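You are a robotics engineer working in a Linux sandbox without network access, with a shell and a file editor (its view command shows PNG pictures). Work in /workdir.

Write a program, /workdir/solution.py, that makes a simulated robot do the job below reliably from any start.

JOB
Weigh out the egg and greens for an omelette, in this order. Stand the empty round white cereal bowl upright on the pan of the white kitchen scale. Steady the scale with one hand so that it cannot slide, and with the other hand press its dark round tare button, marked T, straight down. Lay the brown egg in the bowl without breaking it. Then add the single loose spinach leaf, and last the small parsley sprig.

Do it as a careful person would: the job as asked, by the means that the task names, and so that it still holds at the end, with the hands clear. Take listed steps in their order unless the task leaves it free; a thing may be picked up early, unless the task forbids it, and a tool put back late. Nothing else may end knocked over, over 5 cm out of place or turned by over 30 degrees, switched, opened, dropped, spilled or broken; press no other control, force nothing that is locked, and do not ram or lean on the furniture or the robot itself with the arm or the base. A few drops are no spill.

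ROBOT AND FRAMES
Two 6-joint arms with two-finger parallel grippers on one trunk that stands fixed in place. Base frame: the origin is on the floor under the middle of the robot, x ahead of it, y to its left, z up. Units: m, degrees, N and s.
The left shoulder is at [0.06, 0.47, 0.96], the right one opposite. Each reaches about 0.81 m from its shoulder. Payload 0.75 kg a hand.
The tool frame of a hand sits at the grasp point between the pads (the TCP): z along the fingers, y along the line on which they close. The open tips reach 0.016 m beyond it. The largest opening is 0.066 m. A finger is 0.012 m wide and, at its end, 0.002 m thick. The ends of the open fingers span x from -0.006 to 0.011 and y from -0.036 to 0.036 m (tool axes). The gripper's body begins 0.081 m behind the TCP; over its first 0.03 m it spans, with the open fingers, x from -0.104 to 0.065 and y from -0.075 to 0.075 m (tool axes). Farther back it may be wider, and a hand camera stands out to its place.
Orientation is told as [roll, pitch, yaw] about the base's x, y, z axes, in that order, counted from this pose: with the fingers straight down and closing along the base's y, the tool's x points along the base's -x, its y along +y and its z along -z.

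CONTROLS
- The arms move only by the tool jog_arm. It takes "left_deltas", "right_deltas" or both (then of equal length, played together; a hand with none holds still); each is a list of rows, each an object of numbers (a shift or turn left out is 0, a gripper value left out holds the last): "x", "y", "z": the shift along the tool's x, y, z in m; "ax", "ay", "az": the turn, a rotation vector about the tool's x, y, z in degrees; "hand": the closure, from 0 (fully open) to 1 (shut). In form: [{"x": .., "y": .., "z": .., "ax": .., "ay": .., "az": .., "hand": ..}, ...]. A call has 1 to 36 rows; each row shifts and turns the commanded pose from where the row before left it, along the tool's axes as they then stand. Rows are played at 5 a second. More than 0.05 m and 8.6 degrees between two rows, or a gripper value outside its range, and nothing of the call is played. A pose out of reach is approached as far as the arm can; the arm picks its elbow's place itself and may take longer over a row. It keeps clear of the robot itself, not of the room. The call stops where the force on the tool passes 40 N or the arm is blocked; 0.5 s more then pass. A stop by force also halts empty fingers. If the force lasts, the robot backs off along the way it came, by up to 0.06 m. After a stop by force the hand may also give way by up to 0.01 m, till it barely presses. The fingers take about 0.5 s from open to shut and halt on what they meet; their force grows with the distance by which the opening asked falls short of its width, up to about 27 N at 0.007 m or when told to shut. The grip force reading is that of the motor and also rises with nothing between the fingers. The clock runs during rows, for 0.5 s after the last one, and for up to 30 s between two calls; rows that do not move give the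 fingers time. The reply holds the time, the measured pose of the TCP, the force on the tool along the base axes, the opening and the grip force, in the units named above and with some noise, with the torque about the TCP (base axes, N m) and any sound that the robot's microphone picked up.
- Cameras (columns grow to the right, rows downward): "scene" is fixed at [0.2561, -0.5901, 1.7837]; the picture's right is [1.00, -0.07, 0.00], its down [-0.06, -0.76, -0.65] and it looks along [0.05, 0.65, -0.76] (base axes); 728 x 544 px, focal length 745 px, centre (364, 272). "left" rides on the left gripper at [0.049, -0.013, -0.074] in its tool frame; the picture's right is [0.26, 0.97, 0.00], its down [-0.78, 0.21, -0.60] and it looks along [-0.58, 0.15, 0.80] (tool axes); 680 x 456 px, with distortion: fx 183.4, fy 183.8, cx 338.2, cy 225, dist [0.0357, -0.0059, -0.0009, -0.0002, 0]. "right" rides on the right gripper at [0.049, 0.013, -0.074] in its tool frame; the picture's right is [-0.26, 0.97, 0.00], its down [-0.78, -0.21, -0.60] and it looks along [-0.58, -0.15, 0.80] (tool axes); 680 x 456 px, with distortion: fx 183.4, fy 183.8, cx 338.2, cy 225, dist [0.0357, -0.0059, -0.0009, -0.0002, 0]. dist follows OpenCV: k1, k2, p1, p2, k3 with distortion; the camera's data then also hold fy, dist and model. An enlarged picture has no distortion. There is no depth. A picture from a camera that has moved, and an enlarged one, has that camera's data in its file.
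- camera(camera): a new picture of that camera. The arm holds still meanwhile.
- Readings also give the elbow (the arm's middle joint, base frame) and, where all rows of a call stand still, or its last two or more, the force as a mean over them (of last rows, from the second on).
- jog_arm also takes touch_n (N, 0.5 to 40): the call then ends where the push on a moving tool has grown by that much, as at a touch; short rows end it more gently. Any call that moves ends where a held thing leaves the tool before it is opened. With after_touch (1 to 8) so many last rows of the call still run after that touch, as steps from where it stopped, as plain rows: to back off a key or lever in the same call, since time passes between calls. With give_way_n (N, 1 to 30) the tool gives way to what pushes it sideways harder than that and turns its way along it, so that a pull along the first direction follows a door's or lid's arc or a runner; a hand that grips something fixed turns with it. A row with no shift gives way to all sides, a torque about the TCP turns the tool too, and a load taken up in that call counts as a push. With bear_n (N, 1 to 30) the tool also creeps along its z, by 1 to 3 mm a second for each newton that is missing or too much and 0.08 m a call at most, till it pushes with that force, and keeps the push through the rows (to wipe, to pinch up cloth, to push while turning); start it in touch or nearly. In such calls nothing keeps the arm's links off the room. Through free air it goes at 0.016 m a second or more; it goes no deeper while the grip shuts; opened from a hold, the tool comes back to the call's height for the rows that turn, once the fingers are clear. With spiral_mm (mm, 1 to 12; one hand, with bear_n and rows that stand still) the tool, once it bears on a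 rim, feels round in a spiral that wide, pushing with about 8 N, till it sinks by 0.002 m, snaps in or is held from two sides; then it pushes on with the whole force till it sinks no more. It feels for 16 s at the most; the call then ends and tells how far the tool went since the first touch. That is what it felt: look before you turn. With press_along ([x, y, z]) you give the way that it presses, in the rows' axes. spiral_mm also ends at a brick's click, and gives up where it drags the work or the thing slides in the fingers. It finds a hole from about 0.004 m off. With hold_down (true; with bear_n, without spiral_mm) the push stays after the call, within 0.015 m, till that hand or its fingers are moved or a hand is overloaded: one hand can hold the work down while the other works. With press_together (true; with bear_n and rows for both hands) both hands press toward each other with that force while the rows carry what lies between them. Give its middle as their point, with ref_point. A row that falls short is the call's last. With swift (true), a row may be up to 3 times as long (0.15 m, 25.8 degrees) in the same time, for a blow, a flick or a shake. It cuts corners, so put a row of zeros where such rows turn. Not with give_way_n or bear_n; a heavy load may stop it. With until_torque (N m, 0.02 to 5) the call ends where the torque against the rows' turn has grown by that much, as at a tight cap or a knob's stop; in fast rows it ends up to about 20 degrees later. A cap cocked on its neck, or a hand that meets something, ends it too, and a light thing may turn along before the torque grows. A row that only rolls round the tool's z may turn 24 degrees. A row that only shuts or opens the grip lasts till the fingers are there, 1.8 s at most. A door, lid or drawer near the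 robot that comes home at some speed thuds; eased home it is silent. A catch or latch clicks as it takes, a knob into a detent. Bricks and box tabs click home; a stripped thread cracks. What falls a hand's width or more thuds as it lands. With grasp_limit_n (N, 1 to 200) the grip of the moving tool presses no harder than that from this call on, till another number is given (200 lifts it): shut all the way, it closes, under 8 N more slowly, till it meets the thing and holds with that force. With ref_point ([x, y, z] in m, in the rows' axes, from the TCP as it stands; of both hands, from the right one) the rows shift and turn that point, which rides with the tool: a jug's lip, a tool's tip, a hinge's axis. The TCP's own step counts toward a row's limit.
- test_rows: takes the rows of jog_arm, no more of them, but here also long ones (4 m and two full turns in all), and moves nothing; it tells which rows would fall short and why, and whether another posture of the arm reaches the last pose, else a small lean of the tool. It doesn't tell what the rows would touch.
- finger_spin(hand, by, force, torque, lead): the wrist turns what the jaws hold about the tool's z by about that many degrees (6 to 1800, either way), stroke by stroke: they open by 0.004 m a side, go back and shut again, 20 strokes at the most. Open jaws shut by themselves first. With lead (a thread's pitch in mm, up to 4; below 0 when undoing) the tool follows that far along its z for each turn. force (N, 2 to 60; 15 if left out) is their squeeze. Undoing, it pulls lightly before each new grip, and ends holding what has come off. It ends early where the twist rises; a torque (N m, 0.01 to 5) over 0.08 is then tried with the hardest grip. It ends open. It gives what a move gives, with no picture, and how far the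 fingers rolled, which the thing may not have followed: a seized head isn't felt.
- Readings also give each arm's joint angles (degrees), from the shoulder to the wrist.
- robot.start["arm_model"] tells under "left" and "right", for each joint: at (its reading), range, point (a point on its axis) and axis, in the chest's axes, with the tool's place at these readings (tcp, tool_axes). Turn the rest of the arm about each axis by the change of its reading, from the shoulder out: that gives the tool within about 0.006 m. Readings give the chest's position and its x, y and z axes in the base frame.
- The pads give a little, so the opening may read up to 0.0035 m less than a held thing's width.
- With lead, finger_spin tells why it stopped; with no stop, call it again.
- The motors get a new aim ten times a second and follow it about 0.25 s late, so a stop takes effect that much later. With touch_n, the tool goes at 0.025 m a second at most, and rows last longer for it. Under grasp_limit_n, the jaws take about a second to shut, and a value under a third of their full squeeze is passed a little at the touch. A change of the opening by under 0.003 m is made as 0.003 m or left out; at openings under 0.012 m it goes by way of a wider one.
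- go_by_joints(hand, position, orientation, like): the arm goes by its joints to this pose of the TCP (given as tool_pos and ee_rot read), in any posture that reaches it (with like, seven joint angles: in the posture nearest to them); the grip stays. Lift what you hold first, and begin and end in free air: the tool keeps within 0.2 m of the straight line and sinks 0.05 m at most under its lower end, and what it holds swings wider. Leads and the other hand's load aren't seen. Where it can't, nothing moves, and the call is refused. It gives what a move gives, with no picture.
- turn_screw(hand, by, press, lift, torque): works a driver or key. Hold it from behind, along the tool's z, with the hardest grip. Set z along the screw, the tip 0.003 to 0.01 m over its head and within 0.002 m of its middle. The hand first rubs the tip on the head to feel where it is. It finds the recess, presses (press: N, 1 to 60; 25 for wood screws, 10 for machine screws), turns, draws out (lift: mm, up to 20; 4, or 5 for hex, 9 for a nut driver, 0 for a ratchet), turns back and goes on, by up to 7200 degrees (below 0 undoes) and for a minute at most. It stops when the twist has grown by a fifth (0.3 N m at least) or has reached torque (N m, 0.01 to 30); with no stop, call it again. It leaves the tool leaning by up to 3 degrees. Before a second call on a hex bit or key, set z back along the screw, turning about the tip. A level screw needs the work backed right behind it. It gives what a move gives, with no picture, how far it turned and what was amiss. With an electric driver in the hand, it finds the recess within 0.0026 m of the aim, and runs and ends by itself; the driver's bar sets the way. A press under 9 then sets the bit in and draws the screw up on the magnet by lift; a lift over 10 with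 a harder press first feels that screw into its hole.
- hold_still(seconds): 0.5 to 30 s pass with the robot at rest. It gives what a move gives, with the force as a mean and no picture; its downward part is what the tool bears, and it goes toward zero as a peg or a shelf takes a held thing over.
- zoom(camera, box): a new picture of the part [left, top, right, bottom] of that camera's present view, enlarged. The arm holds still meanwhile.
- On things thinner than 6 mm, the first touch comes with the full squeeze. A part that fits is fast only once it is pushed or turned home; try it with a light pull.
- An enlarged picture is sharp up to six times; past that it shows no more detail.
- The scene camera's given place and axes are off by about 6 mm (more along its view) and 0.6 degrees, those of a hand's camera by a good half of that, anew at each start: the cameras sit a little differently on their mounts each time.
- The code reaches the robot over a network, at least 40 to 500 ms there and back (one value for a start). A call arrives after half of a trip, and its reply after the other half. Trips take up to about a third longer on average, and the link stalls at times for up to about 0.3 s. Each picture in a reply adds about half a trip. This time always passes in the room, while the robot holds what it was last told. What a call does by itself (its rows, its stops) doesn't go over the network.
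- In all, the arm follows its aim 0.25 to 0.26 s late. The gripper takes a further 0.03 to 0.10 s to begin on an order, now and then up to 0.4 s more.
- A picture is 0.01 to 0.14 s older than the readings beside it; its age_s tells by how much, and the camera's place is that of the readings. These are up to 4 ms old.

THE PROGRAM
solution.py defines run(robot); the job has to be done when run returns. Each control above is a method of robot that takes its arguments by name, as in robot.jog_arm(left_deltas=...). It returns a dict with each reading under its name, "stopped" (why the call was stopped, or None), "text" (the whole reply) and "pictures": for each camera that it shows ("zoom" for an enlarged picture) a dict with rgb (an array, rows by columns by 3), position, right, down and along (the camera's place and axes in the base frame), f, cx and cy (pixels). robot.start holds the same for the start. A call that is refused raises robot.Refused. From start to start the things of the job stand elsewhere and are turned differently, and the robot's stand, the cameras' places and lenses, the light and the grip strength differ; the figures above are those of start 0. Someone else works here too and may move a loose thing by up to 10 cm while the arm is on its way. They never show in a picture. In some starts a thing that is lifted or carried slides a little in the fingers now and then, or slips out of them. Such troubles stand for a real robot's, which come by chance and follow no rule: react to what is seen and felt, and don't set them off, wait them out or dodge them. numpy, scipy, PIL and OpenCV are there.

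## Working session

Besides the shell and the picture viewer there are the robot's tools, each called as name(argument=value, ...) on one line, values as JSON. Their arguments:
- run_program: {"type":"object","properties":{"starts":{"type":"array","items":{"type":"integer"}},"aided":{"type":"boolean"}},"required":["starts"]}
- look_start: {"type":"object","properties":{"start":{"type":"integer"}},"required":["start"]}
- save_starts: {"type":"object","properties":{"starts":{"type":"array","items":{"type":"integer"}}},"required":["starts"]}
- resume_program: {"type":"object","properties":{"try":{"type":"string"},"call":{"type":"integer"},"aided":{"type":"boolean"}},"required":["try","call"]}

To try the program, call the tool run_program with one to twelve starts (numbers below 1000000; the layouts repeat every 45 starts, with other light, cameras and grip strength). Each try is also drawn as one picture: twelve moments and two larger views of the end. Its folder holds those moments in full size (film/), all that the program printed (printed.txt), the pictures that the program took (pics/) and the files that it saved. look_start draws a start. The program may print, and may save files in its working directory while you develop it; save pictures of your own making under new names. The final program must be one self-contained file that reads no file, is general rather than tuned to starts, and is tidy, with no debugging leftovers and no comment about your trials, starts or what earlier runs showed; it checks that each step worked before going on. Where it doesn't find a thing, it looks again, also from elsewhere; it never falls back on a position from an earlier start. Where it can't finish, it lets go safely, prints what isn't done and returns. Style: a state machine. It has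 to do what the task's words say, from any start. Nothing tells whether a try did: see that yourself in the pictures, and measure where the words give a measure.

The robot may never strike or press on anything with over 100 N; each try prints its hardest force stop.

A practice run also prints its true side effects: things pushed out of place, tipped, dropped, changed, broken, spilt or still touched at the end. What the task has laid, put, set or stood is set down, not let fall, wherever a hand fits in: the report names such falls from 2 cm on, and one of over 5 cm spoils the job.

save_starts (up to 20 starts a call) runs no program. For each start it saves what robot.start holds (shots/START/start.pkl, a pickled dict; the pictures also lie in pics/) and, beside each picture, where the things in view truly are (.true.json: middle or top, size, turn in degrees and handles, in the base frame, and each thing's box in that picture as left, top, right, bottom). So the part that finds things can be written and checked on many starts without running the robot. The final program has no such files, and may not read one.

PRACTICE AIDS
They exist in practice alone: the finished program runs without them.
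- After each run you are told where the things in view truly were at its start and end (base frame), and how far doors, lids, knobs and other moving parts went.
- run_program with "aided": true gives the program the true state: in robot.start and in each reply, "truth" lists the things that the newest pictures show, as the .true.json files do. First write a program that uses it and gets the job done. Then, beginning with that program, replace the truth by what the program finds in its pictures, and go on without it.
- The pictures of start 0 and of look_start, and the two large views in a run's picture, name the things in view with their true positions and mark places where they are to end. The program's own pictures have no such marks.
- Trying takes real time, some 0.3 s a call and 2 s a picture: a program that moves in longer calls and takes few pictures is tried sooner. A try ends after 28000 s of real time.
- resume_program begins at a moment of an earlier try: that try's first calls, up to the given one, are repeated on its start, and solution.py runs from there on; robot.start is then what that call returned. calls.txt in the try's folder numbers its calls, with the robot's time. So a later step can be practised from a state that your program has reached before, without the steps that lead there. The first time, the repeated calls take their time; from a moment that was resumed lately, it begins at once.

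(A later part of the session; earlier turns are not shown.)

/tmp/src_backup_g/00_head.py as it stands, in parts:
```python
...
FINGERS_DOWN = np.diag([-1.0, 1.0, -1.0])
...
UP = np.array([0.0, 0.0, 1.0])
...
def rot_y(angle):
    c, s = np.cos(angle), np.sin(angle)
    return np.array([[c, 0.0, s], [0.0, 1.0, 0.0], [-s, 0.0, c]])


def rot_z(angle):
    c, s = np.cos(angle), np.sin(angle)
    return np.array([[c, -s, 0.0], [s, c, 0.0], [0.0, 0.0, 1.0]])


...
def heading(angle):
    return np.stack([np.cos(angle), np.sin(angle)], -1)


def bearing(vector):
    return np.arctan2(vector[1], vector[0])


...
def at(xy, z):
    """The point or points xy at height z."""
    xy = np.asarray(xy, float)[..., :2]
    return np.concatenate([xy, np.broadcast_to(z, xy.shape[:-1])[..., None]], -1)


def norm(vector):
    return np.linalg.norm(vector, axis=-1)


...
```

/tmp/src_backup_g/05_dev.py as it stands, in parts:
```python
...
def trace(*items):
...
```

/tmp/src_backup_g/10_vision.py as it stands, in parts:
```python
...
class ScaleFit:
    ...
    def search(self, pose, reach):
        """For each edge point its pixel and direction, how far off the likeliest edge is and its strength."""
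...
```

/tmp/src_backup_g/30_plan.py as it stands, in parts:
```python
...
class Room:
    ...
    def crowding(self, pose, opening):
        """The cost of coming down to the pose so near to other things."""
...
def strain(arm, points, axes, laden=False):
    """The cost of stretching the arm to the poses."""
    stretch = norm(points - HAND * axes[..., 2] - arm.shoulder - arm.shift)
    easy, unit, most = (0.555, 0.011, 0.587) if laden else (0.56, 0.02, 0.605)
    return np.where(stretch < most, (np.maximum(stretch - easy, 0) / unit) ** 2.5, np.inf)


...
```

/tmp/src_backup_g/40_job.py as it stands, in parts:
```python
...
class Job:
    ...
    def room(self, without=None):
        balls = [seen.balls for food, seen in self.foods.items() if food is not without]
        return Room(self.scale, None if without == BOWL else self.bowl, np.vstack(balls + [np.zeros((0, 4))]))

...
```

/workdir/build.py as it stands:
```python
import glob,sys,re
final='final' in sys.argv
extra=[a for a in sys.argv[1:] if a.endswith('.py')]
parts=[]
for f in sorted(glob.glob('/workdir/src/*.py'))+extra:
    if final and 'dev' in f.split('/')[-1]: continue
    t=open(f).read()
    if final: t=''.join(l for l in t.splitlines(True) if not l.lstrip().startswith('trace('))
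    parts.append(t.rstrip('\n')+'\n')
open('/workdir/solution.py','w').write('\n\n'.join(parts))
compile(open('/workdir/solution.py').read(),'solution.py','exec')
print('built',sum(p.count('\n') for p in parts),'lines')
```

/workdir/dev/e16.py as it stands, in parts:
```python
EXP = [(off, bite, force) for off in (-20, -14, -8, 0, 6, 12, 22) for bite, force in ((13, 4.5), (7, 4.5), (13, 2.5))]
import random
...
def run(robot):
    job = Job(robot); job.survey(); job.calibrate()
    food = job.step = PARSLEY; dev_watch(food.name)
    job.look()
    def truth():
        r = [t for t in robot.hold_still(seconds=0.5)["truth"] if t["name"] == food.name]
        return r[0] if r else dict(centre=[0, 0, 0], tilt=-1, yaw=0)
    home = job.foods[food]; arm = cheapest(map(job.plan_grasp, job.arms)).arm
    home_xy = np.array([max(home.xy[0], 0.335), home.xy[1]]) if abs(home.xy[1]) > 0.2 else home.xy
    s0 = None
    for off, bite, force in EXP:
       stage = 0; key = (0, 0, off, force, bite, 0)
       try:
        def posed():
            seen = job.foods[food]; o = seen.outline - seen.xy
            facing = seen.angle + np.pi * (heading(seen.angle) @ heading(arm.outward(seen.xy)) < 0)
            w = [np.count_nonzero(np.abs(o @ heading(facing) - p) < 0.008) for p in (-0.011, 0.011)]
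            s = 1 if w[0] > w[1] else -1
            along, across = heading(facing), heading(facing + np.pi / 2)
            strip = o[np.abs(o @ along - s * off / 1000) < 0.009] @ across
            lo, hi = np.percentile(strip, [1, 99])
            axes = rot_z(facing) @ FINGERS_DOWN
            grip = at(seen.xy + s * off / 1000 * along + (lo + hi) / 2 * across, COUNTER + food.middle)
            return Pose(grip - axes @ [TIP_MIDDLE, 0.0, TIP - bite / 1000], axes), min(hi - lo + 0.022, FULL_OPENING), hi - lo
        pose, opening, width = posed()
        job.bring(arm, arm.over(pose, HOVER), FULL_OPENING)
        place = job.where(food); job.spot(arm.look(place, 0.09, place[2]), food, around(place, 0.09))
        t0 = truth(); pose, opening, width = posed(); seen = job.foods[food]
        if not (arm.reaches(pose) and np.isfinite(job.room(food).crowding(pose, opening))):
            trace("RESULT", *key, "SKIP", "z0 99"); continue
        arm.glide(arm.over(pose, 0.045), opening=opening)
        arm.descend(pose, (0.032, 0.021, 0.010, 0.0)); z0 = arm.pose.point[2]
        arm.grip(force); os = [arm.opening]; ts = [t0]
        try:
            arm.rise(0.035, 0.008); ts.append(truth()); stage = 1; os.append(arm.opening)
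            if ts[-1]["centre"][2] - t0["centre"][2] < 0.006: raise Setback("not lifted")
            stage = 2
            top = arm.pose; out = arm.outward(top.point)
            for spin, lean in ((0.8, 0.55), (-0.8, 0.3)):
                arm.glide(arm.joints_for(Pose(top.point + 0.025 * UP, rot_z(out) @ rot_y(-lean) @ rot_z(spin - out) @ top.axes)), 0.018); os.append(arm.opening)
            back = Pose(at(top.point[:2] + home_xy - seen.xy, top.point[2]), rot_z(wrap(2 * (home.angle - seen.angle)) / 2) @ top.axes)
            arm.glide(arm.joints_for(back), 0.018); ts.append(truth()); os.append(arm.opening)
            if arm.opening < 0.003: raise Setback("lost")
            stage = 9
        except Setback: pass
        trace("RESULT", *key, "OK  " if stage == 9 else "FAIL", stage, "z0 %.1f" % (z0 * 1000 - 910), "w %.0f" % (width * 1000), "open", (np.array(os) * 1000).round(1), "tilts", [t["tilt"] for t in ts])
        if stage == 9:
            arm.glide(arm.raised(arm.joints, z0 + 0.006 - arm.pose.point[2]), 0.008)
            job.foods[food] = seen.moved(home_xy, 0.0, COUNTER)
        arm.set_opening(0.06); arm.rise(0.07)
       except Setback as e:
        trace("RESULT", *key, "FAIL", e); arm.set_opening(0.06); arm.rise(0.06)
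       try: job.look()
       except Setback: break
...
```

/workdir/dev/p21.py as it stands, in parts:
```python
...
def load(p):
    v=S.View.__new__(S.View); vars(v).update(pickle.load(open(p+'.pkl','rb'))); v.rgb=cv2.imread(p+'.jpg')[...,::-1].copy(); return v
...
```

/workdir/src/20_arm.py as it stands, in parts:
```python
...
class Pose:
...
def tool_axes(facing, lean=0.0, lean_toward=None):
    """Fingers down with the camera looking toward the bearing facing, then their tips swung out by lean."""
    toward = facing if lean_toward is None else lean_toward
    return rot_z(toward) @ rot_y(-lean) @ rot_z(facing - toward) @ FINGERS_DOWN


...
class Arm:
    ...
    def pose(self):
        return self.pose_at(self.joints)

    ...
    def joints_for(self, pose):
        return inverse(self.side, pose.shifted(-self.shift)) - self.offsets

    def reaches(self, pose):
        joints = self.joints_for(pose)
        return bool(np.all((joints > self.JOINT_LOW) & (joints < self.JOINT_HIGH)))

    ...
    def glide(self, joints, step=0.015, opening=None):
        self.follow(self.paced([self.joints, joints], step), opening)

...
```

```bash
cd /workdir; for d in runs/052*; do echo $d $(grep RESULT $d/log.txt | awk '{printf "%s/%s/%s:%s%s ", $4,$5+0,$6,$8,($8=="OK"?"":$9)}'); done; grep -h "STOP" runs/052*/log.txt | cut -c1-20,50-135 | head -30; tail -32 runs/052_start13/log.txt | grep -v miss | cut -c1-200 | head -24
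```

```text
runs/052_start13 6/4.5/13:OK
runs/052_start224 -20/2.5/13:OK -8/4.5/7:FAIL2 -20/4.5/13:OK 12/4.5/13:OK 22/4.5/7:SKIPz0 6/4.5/13:FAIL2 6/2.5/13:FAIL2 22/4.5/13:FAIL1 -8/2.5/13:OK -14/2.5/13:FAIL2 6/4.5/7:OK 0/4.5/13:OK 0/4.5/7:FAIL2 -8/4.5/13:OK -14/4.5/13:FAIL2 22/2.5/13:SKIPz0 12/4.5/7:OK -14/4.5/7:OK 12/2.5/13:SKIPz0 -20/4.5/7:FAILthe 0/2.5/13:FAIL2
runs/052_start226 -14/4.5/13:OK -20/4.5/13:OK 6/4.5/7:OK 22/2.5/13:OK -8/4.5/7:OK 22/4.5/13:OK 22/4.5/13:FAILthe 0/2.5/13:OK 22/4.5/7:OK -20/2.5/13:FAIL2 -14/2.5/13:OK 6/2.5/13:OK -8/2.5/13:OK 0/4.5/13:OK 12/4.5/13:OK -20/4.5/7:OK 6/4.5/13:OK -14/4.5/7:OK 12/2.5/13:OK 0/4.5/7:FAILthe 12/4.5/7:OK -8/4.5/13:OK
runs/052_start236 -20/4.5/7:OK 6/4.5/13:OK 6/2.5/13:OK -20/2.5/13:OK -14/4.5/7:OK 6/4.5/7:OK 0/2.5/13:OK 12/4.5/7:OK -8/2.5/13:OK 12/4.5/13:OK 22/2.5/13:FAIL0 -8/4.5/13:OK -14/2.5/13:OK 22/4.5/13:FAIL0 -20/4.5/13:OK 0/4.5/13:OK 0/4.5/7:OK 12/2.5/13:FAIL0 22/4.5/7:OK -8/4.5/7:OK -14/4.5/13:OK
runs/052_start241 6/4.5/7:FAIL1 12/2.5/13:OK -20/4.5/7:FAIL2 -14/4.5/13:OK -8/4.5/7:OK 12/4.5/13:OK 12/4.5/7:OK -20/2.5/13:FAIL2 6/4.5/13:OK 22/2.5/13:OK 22/4.5/7:OK -14/4.5/7:OK 6/2.5/13:OK 0/4.5/7:OK 0/2.5/13:FAIL2 -8/2.5/13:OK 0/4.5/13:FAIL2
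  jog left 90.2000 1385 F 4 -3.0000 o 0.0163  STOP stopped in row 6 (left hand): the held thing left the t
  jog left 207.5000 .386 F 1 -0.3000 o 0.0000  STOP stopped in row 4 (left hand): the held thing left the 
  jog left 238.2000 .382 F 1 0.4000 o 0.0096  STOP stopped in row 4 (left hand): the held thing left the t
  jog left 346.7000 .394 F 2 -1.0000 o 0.0154  STOP stopped in row 11 (left hand): the held thing left the
  jog left 458.9000 .372 F 1 0.8000 o 0.0166  STOP stopped in row 7 (left hand): the held thing left the t
  jog left 530.5000 .362 F 1 -0.5000 o 0.0198  STOP stopped in row 7 (left hand): the held thing left the 
  jog left 645.5000 409 F 1 1.0000 o 0.0317  STOP stopped in row 1 (left hand): the held thing left the to
  jog left 674.2000 .377 F 1 0.4000 o 0.0038  STOP stopped in row 6 (left hand): the held thing left the t
  jog left 258.4000 452 F 4 2.4000 o 0.0181  STOP stopped in row 4 (left hand): the held thing left the to
  jog left 363.9000 .385 F 5 -1.8000 o 0.0088  STOP stopped in row 13 (left hand): the held thing left the
  jog left 730.2000 466 F 6 -3.6000 o 0.0234  STOP stopped in row 2 (left hand): the held thing left the t
  jog left 382.9000 393 F 3 2.1000 o 0.0090  STOP stopped in row 4 (left hand): the held thing left the to
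  jog left 472.8000 394 F 1 0.7000 o 0.0086  STOP stopped in row 5 (left hand): the held thing left the to
  jog left 595.7000 411 F 2 0.7000 o 0.0110  STOP stopped in row 5 (left hand): the held thing left the to
  jog left 112.0000 .384 F 1 0.8000 o 0.0090  STOP stopped in row 13 (left hand): the held thing left the 
  jog left 298.7000 .461 F 5 -1.9000 o 0.0136  STOP stopped in row 10 (left hand): the held thing left the
  jog left 554.8000 .390 F 1 0.1000 o 0.0099  STOP stopped in row 10 (left hand): the held thing left the 
  jog left 625.2000 .371 F 1 1.1000 o 0.0000 thud STOP stopped in row 12 (left hand): the held thing left 
  jog left 67.1000 12 [0.3511 0.2504 1.0547] L 0.483 F 20 -9.3000 o 0.0658   | [0.363, 0.248, 1.055] tilt 20
  look left v007
food parsley sprig None
  jog left 68.9000 5 [0.3423 0.2569 1.1638] L 0.548 F 24 -16.1000 o 0.0658   | [0.352, 0.256, 1.163] tilt 21
  look left v008
food parsley sprig None
  jog left 71.8000 10 [0.314  0.4755 1.1452] L 0.468 F 17 11.8000 o 0.0658   | [0.322, 0.475, 1.149] tilt 15
  look scene v009
food parsley sprig None
  jog left 76.0000 16 [0.3555 0.1033 1.1659] L 0.553 F 24 -14.4000 o 0.0658   | [0.368, 0.101, 1.165] tilt 28
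  look left v010
food parsley sprig None
  jog left 78.5000 8 [0.3892 0.2759 1.1926] L 0.558 F 7 -7.0000 o 0.0658   | [0.399, 0.275, 1.193] tilt 21
  look left v011
food parsley sprig None
  jog left 81.2000 9 [0.3159 0.4784 1.1484] L 0.470 F 18 11.7000 o 0.0658   | [0.324, 0.478, 1.152] tilt 15
  jog right 85.1000 16 [ 0.3651 -0.0916  1.1714] L 0.572 F 26 -14.6000 o 0.0659   | [0.323, 0.479, 1.151] tilt 15
  look right v012
food parsley sprig None
  jog right 87.6000 8 [ 0.388  -0.2765  1.1951] L 0.555 F 23 13.6000 o 0.0659   | [0.323, 0.479, 1.151] tilt 15
  look right v013
food parsley sprig None
  jog right 90.5000 10 [ 0.3029 -0.4749  1.1487] L 0.466 F 16 9.5000 o 0.0659   | [0.322, 0.479, 1.151] tilt 15
```

```bash
cd /workdir; n=$(grep -n RESULT runs/052_start241/log.txt | tail -1 | cut -d: -f1); sed -n "$((n-16)),$((n+14))p" runs/052_start241/log.txt | grep -v miss | cut -c1-220; python3 -c "
import cv2,numpy as np,glob
a=cv2.imread('runs/052_start13/film.png')[600:]
f=sorted(glob.glob('runs/052_start13/v*.jpg'))[-7:-4]
ims=[cv2.resize(cv2.imread(x),(426,290)) for x in f]
b=np.hstack(ims); b=cv2.resize(b,(a.shape[1],290))
cv2.imwrite('/tmp/m.png',np.vstack([a,b]))"
```

```text
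food parsley sprig (array([0.3217, 0.1699]), 143, np.float64(0.071), np.float64(0.034), True, 0.9)
  jog left 609.1000 3 [0.3217 0.166  0.9699] L 0.449 F 11 -0.7000 o 0.0524   | [0.329, 0.177, 0.921] tilt 21
  jog left 610.4000 3 [0.3237 0.1624 0.9559] L 0.450 F 10 3.0000 o 0.0524   | [0.329, 0.177, 0.921] tilt 21
  jog left 611.8000 3 [0.322  0.1652 0.9432] L 0.449 F 6 5.3000 o 0.0524   | [0.329, 0.177, 0.921] tilt 21
  jog left 613.1000 3 [0.3218 0.1658 0.9325] L 0.449 F 5 5.0000 o 0.0524   | [0.329, 0.177, 0.921] tilt 21
  jog left 614.4000 3 [0.3215 0.1645 0.9224] L 0.450 F 16 -2.4000 o 0.0524   | [0.329, 0.177, 0.921] tilt 21
  jog left 616.9000 2 [0.322  0.1642 0.9225] L 0.451 F 15 0.9000 o 0.0319   | [0.327, 0.174, 0.921] tilt 21
  jog left 617.8000 1 [0.322  0.164  0.9225] L 0.451 F 14 -0.5000 o 0.0319   | [0.327, 0.174, 0.921] tilt 21
  jog left 619.8000 6 [0.3241 0.1626 0.9582] L 0.451 F 11 -6.1000 o 0.0319   | [0.329, 0.172, 0.956] tilt 22
  jog left 625.2000 14 [0.323  0.1655 0.9795] L 0.371 F 1 1.1000 o 0.0000 thud STOP stopped in row 12 (left hand): the held thing left the tool; the commanded pose is now the measured one | [0.307, 0.476, 0.021] tilt 21 
RESULT 0 0 0 4.5000 13 0 FAIL 2 z0 12.4 w 31 open [31.9 31.9] tilts [21, 22]
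  jog left 626.8000 2 [0.3239 0.1653 0.9798] L 0.370 F 3 2.5000 o 0.0598   | [0.307, 0.476, 0.021] tilt 21
  jog left 629.2000 8 [0.3179 0.1739 1.048 ] L 0.370 F 9 -7.0000 o 0.0598   | [0.307, 0.476, 0.021] tilt 21
  jog left 632.1000 11 [0.3356 0.1519 1.0545] L 0.527 F 21 -9.5000 o 0.0657   | [0.307, 0.476, 0.021] tilt 21
  look left v039
food parsley sprig None
  jog left 634.4000 6 [0.3193 0.1747 1.1622] L 0.568 F 8 -7.9000 o 0.0657   | [0.307, 0.476, 0.021] tilt 21
  look left v040
food parsley sprig None
  jog left 638.2000 13 [0.3152 0.4849 1.1483] L 0.467 F 16 10.4000 o 0.0657   | [0.307, 0.476, 0.021] tilt 21
  look scene v041
```

View /tmp/m.png

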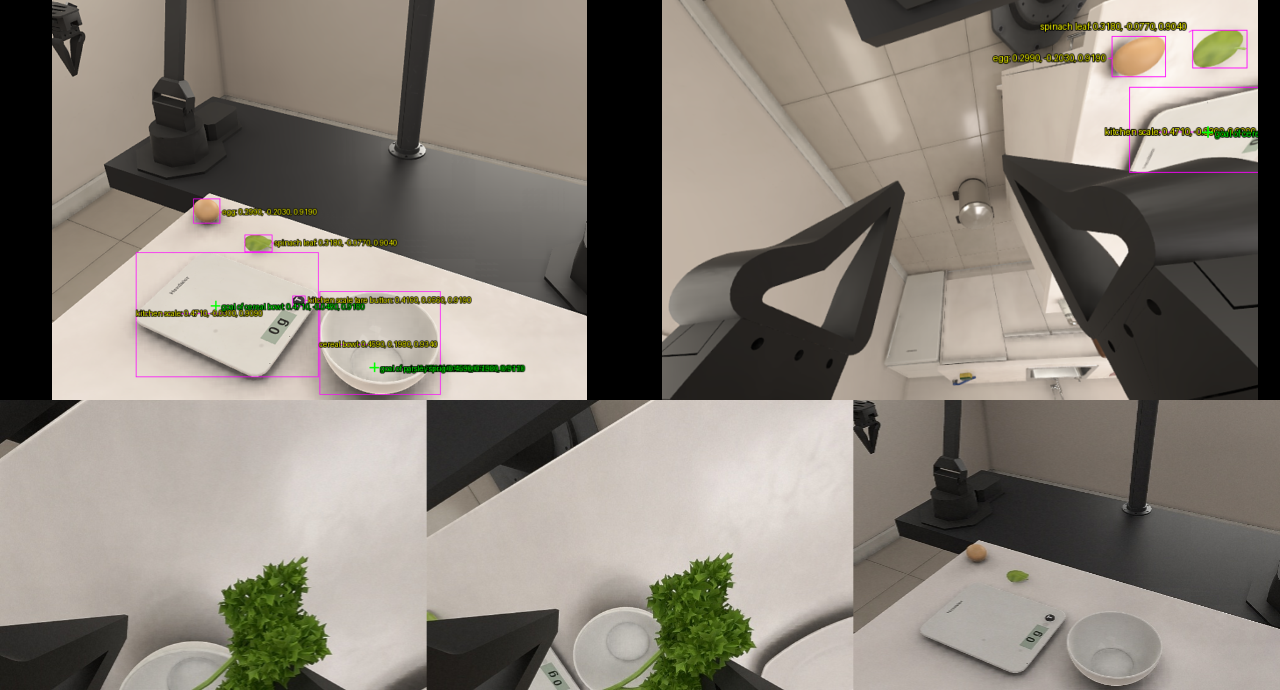

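```bash
cd /workdir
python3 - <<'E'
s=open('dev/e16.py').read()
s=s.replace('EXP = [(off, bite, force) for off in (-20, -14, -8, 0, 6, 12, 22) for bite, force in ((13, 4.5), (7, 4.5), (13, 2.5))]',
 'EXP = [(lean, swing, 0) for lean in (0, 25, -25) for swing in (-40, -20, 0, 20, 40)] + [(lean, 0, 0) for lean in (45, -45)] + [(0, 0, off) for off in (-4, 4, -4, 4, 0)]')
s=s.replace('for off, bite, force in EXP:','bite, force = 13, 4.5\n    for lean, swing, off in EXP:').replace('key = (0, 0, off, force, bite, 0)','key = (lean, 0, off, force, bite, swing)')
s=s.replace('''            along, across = heading(facing), heading(facing + np.pi / 2)
''','''            mid = seen.balls[0, :2]; o = seen.outline - mid; shift = s * (mid - seen.xy) @ heading(facing)
            facing += np.radians(swing)
            along, across = heading(facing), heading(facing + np.pi / 2)
''')
s=s.replace('axes = rot_z(facing) @ FINGERS_DOWN','axes = rot_z(facing) @ rot_y(-np.radians(s * lean)) @ FINGERS_DOWN').replace('grip = at(seen.xy + s','grip = at(mid + s')
s=s.replace('FULL_OPENING), hi - lo','FULL_OPENING), (hi - lo, shift)').replace('"w %.0f" % (width * 1000)','"w %.0f shift %.0f" % (width[0] * 1000, width[1] * 1000)')
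s=s.replace('''        pose, opening, width = posed()
        job.bring''','''        pose, opening, width = posed()
        if not (arm.reaches(pose) and np.isfinite(strain(arm, pose.point, pose.axes)) and np.isfinite(job.room(food).crowding(pose, opening))):
            trace("RESULT", *key, "SKIP", "z0 99"); continue
        job.bring''')
s=s.replace('''                arm.glide(arm.joints_for(Pose(top.point + 0.025 * UP, rot_z(out) @ rot_y(-lean) @ rot_z(spin - out) @ top.axes)), 0.018); os.append(arm.opening)''',
'''                arm.glide(arm.joints_for(Pose(top.point + 0.025 * UP, tool_axes(bearing(-top.axes[:2, 0]) + spin, lea, out))), 0.018); os.append(arm.opening)''').replace('for spin, lean in ((0.8, 0.55), (-0.8, 0.3))','for spin, lea in ((0.8, 0.55), (-0.8, 0.3))')
s=s.replace('home_xy = np.array([max(home.xy[0], 0.335), home.xy[1]]) if abs(home.xy[1]) > 0.2 else home.xy','home_xy = home.xy')
open('dev/e17.py','w').write(s)
E
python3 build.py dev/e17.py
python3 - <<'E'
import json,glob,numpy as np
for s in range(45):
    try: T=json.load(open(glob.glob('/workdir/shots/%d/pics/*scene*.true.json'%s)[0]))
    except Exception as e: print(s,e); continue
    T=T if isinstance(T,list) else T.get('things',T)
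    d={t['name']:np.array(t.get('centre',[0,0,0])) for t in T}
    if 'parsley sprig' in d and 'cereal bowl' in d:
        p=d['parsley sprig']; g=min(np.linalg.norm((p-d['cereal bowl'])[:2])-0.075, np.linalg.norm((p-d['kitchen scale'])[:2])-0.07)
        if g>0.1: print(s,p[:2],round(g,3),end='; ')
E
```

```text
built 2105 lines
1 [0.28  0.133] 0.109; 2 [0.272 0.047] 0.117; 3 [0.292 0.057] 0.113; 7 [0.392 0.201] 0.107; 8 [ 0.276 -0.023] 0.108; 9 [0.324 0.065] 0.127; 12 [0.37  0.102] 0.109; 14 [0.297 0.131] 0.106; 16 [0.318 0.173] 0.134; 18 [0.27  0.052] 0.16; 19 [ 0.265 -0.03 ] 0.132; 20 [0.279 0.009] 0.101; 22 [0.284 0.008] 0.146; 26 [0.336 0.059] 0.145; 30 [0.252 0.07 ] 0.108; 31 [ 0.375 -0.017] 0.172; 32 [ 0.266 -0.048] 0.15; 33 [0.311 0.182] 0.158; 34 [0.33  0.174] 0.104; 36 [ 0.373 -0.014] 0.148; 40 [0.269 0.106] 0.111; 41 [0.273 0.038] 0.143; 
```

run_program(starts=[241,234,116,123,211], aided=true)

```text
start 241: the program ran to its end; ended at 720 s after 395 calls; force stops 0; side effects: none; picture: runs/053_start241/film.png
truly, at the start (base frame, m): cereal bowl middle [0.478, 0.307, 0.934], turned 89.0 degrees; kitchen scale pan top [0.502, 0.057, 0.918], turned 162.0 degrees; kitchen scale middle [0.508, 0.074, 0.909], turned 162.0 degrees; kitchen scale tare button middle [0.482, 0.173, 0.919], slid to -0.0 (shut 0.0, open 0.002); egg middle [0.542, -0.167, 0.919], turned 112.0 degrees; spinach leaf middle [0.331, -0.203, 0.904], turned -81.0 degrees; parsley sprig middle [0.318, 0.173, 0.921], turned 75.0 degrees
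truly, at the end (base frame, m): cereal bowl middle [0.478, 0.307, 0.934], turned 89.0 degrees; kitchen scale pan top [0.502, 0.057, 0.918], turned 162.0 degrees; kitchen scale middle [0.508, 0.074, 0.909], turned 162.0 degrees; kitchen scale tare button middle [0.482, 0.173, 0.919], slid to -0.0 (shut 0.0, open 0.002); egg middle [0.542, -0.167, 0.919], turned 112.0 degrees; spinach leaf middle [0.331, -0.203, 0.904], turned -81.0 degrees; parsley sprig middle [0.317, 0.114, 0.921], turned -103.0 degrees
truly, parts that move: kitchen scale tare button slides from 0 (shut) to 2 (open) mm: -0 at the start, -0 to -0 on the way, -0 at the end; top right island drawer slides from 0 (shut) to 475 (open) mm: 0 at the start, 0 to 0 on the way, 0 at the end; dial turns from 0 (shut) to 355 (open) degrees: 0 at the start, 0 to 0 on the way, 0 at the end; second right island drawer slides from 0 (shut) to 475 (open) mm: 0 at the start, 0 to 0 on the way, 0 at the end

start 234: the program ran to its end; ended at 769 s after 397 calls; force stops 0; side effects: none; picture: runs/053_start234/film.png
truly, at the start (base frame, m): cereal bowl middle [0.394, 0.254, 0.934], turned -56.0 degrees; kitchen scale pan top [0.518, -0.06, 0.918], turned -90.0 degrees; kitchen scale middle [0.5, -0.06, 0.909], turned -90.0 degrees; kitchen scale tare button middle [0.414, -0.115, 0.919], slid to -0.0 (shut 0.0, open 0.002); egg middle [0.469, -0.254, 0.919], turned -112.0 degrees; spinach leaf middle [0.479, -0.221, 0.904], turned 105.0 degrees; parsley sprig middle [0.324, 0.065, 0.921], turned 107.0 degrees
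truly, at the end (base frame, m): cereal bowl middle [0.394, 0.254, 0.934], turned -56.0 degrees; kitchen scale pan top [0.518, -0.06, 0.918], turned -90.0 degrees; kitchen scale middle [0.5, -0.06, 0.909], turned -90.0 degrees; kitchen scale tare button middle [0.414, -0.115, 0.919], slid to -0.0 (shut 0.0, open 0.002); egg middle [0.469, -0.254, 0.919], turned -112.0 degrees; spinach leaf middle [0.479, -0.221, 0.904], turned 105.0 degrees; parsley sprig middle [0.325, 0.069, 0.921], turned 108.0 degrees; china garlic spoon middle [0.635, 0.595, 0.916], turned -59.0 degrees
truly, parts that move: kitchen scale tare button slides from 0 (shut) to 2 (open) mm: -0 at the start, -0 to -0 on the way, -0 at the end; top right island drawer slides from 0 (shut) to 475 (open) mm: 0 at the start, 0 to 0 on the way, 0 at the end; second right island drawer slides from 0 (shut) to 475 (open) mm: 0 at the start, 0 to 0 on the way, 0 at the end

start 116: the program ran to its end; ended at 794 s after 417 calls; force stops 0; side effects: none; picture: runs/053_start116/film.png
truly, at the start (base frame, m): cereal bowl middle [0.404, 0.268, 0.934], turned -68.0 degrees; kitchen scale pan top [0.542, -0.05, 0.918], turned 4.0 degrees; kitchen scale middle [0.543, -0.068, 0.909], turned 4.0 degrees; kitchen scale tare button middle [0.604, -0.15, 0.919], slid to -0.0 (shut 0.0, open 0.002); egg middle [0.501, -0.327, 0.919], turned 54.0 degrees; spinach leaf middle [0.316, -0.216, 0.904], turned 76.0 degrees; parsley sprig middle [0.336, 0.059, 0.921], turned 124.0 degrees
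truly, at the end (base frame, m): cereal bowl middle [0.404, 0.268, 0.934], turned -68.0 degrees; kitchen scale pan top [0.542, -0.05, 0.918], turned 4.0 degrees; kitchen scale middle [0.543, -0.068, 0.909], turned 4.0 degrees; kitchen scale tare button middle [0.604, -0.15, 0.919], slid to -0.0 (shut 0.0, open 0.002); egg middle [0.501, -0.327, 0.919], turned 54.0 degrees; spinach leaf middle [0.316, -0.216, 0.904], turned 76.0 degrees; parsley sprig middle [0.334, 0.057, 0.921], turned 126.0 degrees; china garlic spoon middle [0.635, 0.595, 0.916], turned -59.0 degrees
truly, parts that move: kitchen scale tare button slides from 0 (shut) to 2 (open) mm: -0 at the start, -0 to -0 on the way, -0 at the end; top right island drawer slides from 0 (shut) to 475 (open) mm: 0 at the start, 0 to 0 on the way, 0 at the end; dial turns from 0 (shut) to 355 (open) degrees: 0 at the start, 0 to 0 on the way, 0 at the end; second right island drawer slides from 0 (shut) to 475 (open) mm: 0 at the start, 0 to 0 on the way, 0 at the end

start 123: the program ran to its end; ended at 923 s after 438 calls; force stops 0; side effects: none; picture: runs/053_start123/film.png
truly, at the start (base frame, m): cereal bowl middle [0.439, 0.377, 0.934], turned 23.0 degrees; kitchen scale pan top [0.511, 0.037, 0.918], turned 95.0 degrees; kitchen scale middle [0.529, 0.039, 0.909], turned 95.0 degrees; kitchen scale tare button middle [0.61, 0.101, 0.919], slid to -0.0 (shut 0.0, open 0.002); egg middle [0.466, -0.187, 0.919], turned -53.0 degrees; spinach leaf middle [0.334, -0.215, 0.904], turned -112.0 degrees; parsley sprig middle [0.311, 0.182, 0.921], turned 108.0 degrees
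truly, at the end (base frame, m): cereal bowl middle [0.439, 0.377, 0.934], turned 23.0 degrees; kitchen scale pan top [0.511, 0.037, 0.918], turned 95.0 degrees; kitchen scale middle [0.529, 0.039, 0.909], turned 95.0 degrees; kitchen scale tare button middle [0.61, 0.101, 0.919], slid to -0.0 (shut 0.0, open 0.002); egg middle [0.466, -0.187, 0.919], turned -53.0 degrees; spinach leaf middle [0.334, -0.215, 0.904], turned -112.0 degrees; parsley sprig middle [0.311, 0.178, 0.921], turned 111.0 degrees
truly, parts that move: kitchen scale tare button slides from 0 (shut) to 2 (open) mm: -0 at the start, -0 to -0 on the way, -0 at the end; top right island drawer slides from 0 (shut) to 475 (open) mm: 0 at the start, 0 to 0 on the way, 0 at the end; dial turns from 0 (shut) to 355 (open) degrees: 0 at the start, 0 to 0 on the way, 0 at the end; second right island drawer slides from 0 (shut) to 475 (open) mm: 0 at the start, 0 to 0 on the way, 0 at the end

start 211: the program ran to its end; ended at 633 s after 318 calls; force stops 0; side effects: none; picture: runs/053_start211/film.png
truly, at the start (base frame, m): cereal bowl middle [0.512, 0.19, 0.934], turned -84.0 degrees; kitchen scale pan top [0.576, -0.121, 0.918], turned 93.0 degrees; kitchen scale middle [0.594, -0.12, 0.909], turned 93.0 degrees; kitchen scale tare button middle [0.677, -0.061, 0.919], slid to -0.0 (shut 0.0, open 0.002); egg middle [0.382, -0.253, 0.919], turned -66.0 degrees; spinach leaf middle [0.512, -0.369, 0.904], turned 134.0 degrees; parsley sprig middle [0.375, -0.017, 0.921], turned 148.0 degrees
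truly, at the end (base frame, m): cereal bowl middle [0.512, 0.19, 0.934], turned -84.0 degrees; kitchen scale pan top [0.576, -0.121, 0.918], turned 93.0 degrees; kitchen scale middle [0.594, -0.12, 0.909], turned 93.0 degrees; kitchen scale tare button middle [0.677, -0.061, 0.919], slid to -0.0 (shut 0.0, open 0.002); egg middle [0.382, -0.253, 0.919], turned -66.0 degrees; spinach leaf middle [0.512, -0.369, 0.904], turned 134.0 degrees; parsley sprig middle [0.373, -0.014, 0.92], turned 152.0 degrees
truly, parts that move: kitchen scale tare button slides from 0 (shut) to 2 (open) mm: -0 at the start, -0 to -0 on the way, -0 at the end; top right island drawer slides from 0 (shut) to 475 (open) mm: 0 at the start, 0 to 0 on the way, 0 at the end; dial turns from 0 (shut) to 355 (open) degrees: 0 at the start, 0 to 0 on the way, 0 at the end; second right island drawer slides from 0 (shut) to 475 (open) mm: 0 at the start, 0 to 0 on the way, 0 at the end
```

```bash
cd /workdir; python3 - <<'E'
import glob,collections,re
T=collections.defaultdict(list); sh=[]
for d in sorted(glob.glob('/workdir/runs/053*')):
    for l in open(d+'/log.txt'):
        if l.startswith('RESULT'):
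            p=l.split(); m=re.search(r'open \[(.*?)\]',l); o=m[1].split() if m else ['?']
            m=re.search(r'shift (\S+)',l); sh+= [int(m[1])] if m else []
            T[(float(p[1]),float(p[6]),float(p[3]))].append('-' if p[7]=='SKIP' else ('%s%s>%s'%('' if p[7]=='OK' else 'X'+p[8]+':',o[0][:2],o[-1][:2])))
for k in sorted(T): print('lean %3d swing %3d off %2d'%k,' '.join(T[k]))
print(collections.Counter(sh))
E
```

```text
lean -45 swing   0 off  0 38>38 38>38 - 37>37 -
lean -25 swing -40 off  0 36>36 36>36 37>37 36>36 35>35
lean -25 swing -20 off  0 37>37 36>36 37>37 36>36 36>34
lean -25 swing   0 off  0 37>37 37>37 37>37 37>37 37>37
lean -25 swing  20 off  0 33>32 34>33 33>33 34>34 33>33
lean -25 swing  40 off  0 Xsomething:?>? Xsomething:?>? X1:0.>0. Xsomething:?>? Xsomething:?>?
lean   0 swing -40 off  0 36>36 35>35 36>34 37>37 36>36
lean   0 swing -20 off  0 36>36 36>36 37>37 37>37 37>37
lean   0 swing   0 off -4 36>36 37>37 37>37 37>37 35>35 37>37 37>37 37>37 37>37 X2:37>37
lean   0 swing   0 off  0 36>36 36>36 36>36 36>36 37>37 36>35 37>37 37>37 36>36 37>37
lean   0 swing   0 off  4 35>35 36>36 35>35 35>34 36>36 34>34 36>36 35>35 36>35 36>35
lean   0 swing  20 off  0 34>34 33>33 33>33 34>34 32>32
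lean   0 swing  40 off  0 Xsomething:?>? Xsomething:?>? Xsomething:?>? Xsomething:?>? Xsomething:?>?
lean  25 swing -40 off  0 35>35 36>36 - - 36>36
lean  25 swing -20 off  0 36>36 36>36 - 36>36 36>36
lean  25 swing   0 off  0 36>36 36>36 - 35>35 36>36
lean  25 swing  20 off  0 34>34 34>34 - 34>34 34>33
lean  25 swing  40 off  0 - 37>29 - - -
lean  45 swing   0 off  0 - - - - -
Counter({-11: 43, -10: 19, -12: 17, -9: 2, -13: 1, -7: 1, -4: 1, -6: 1})
```

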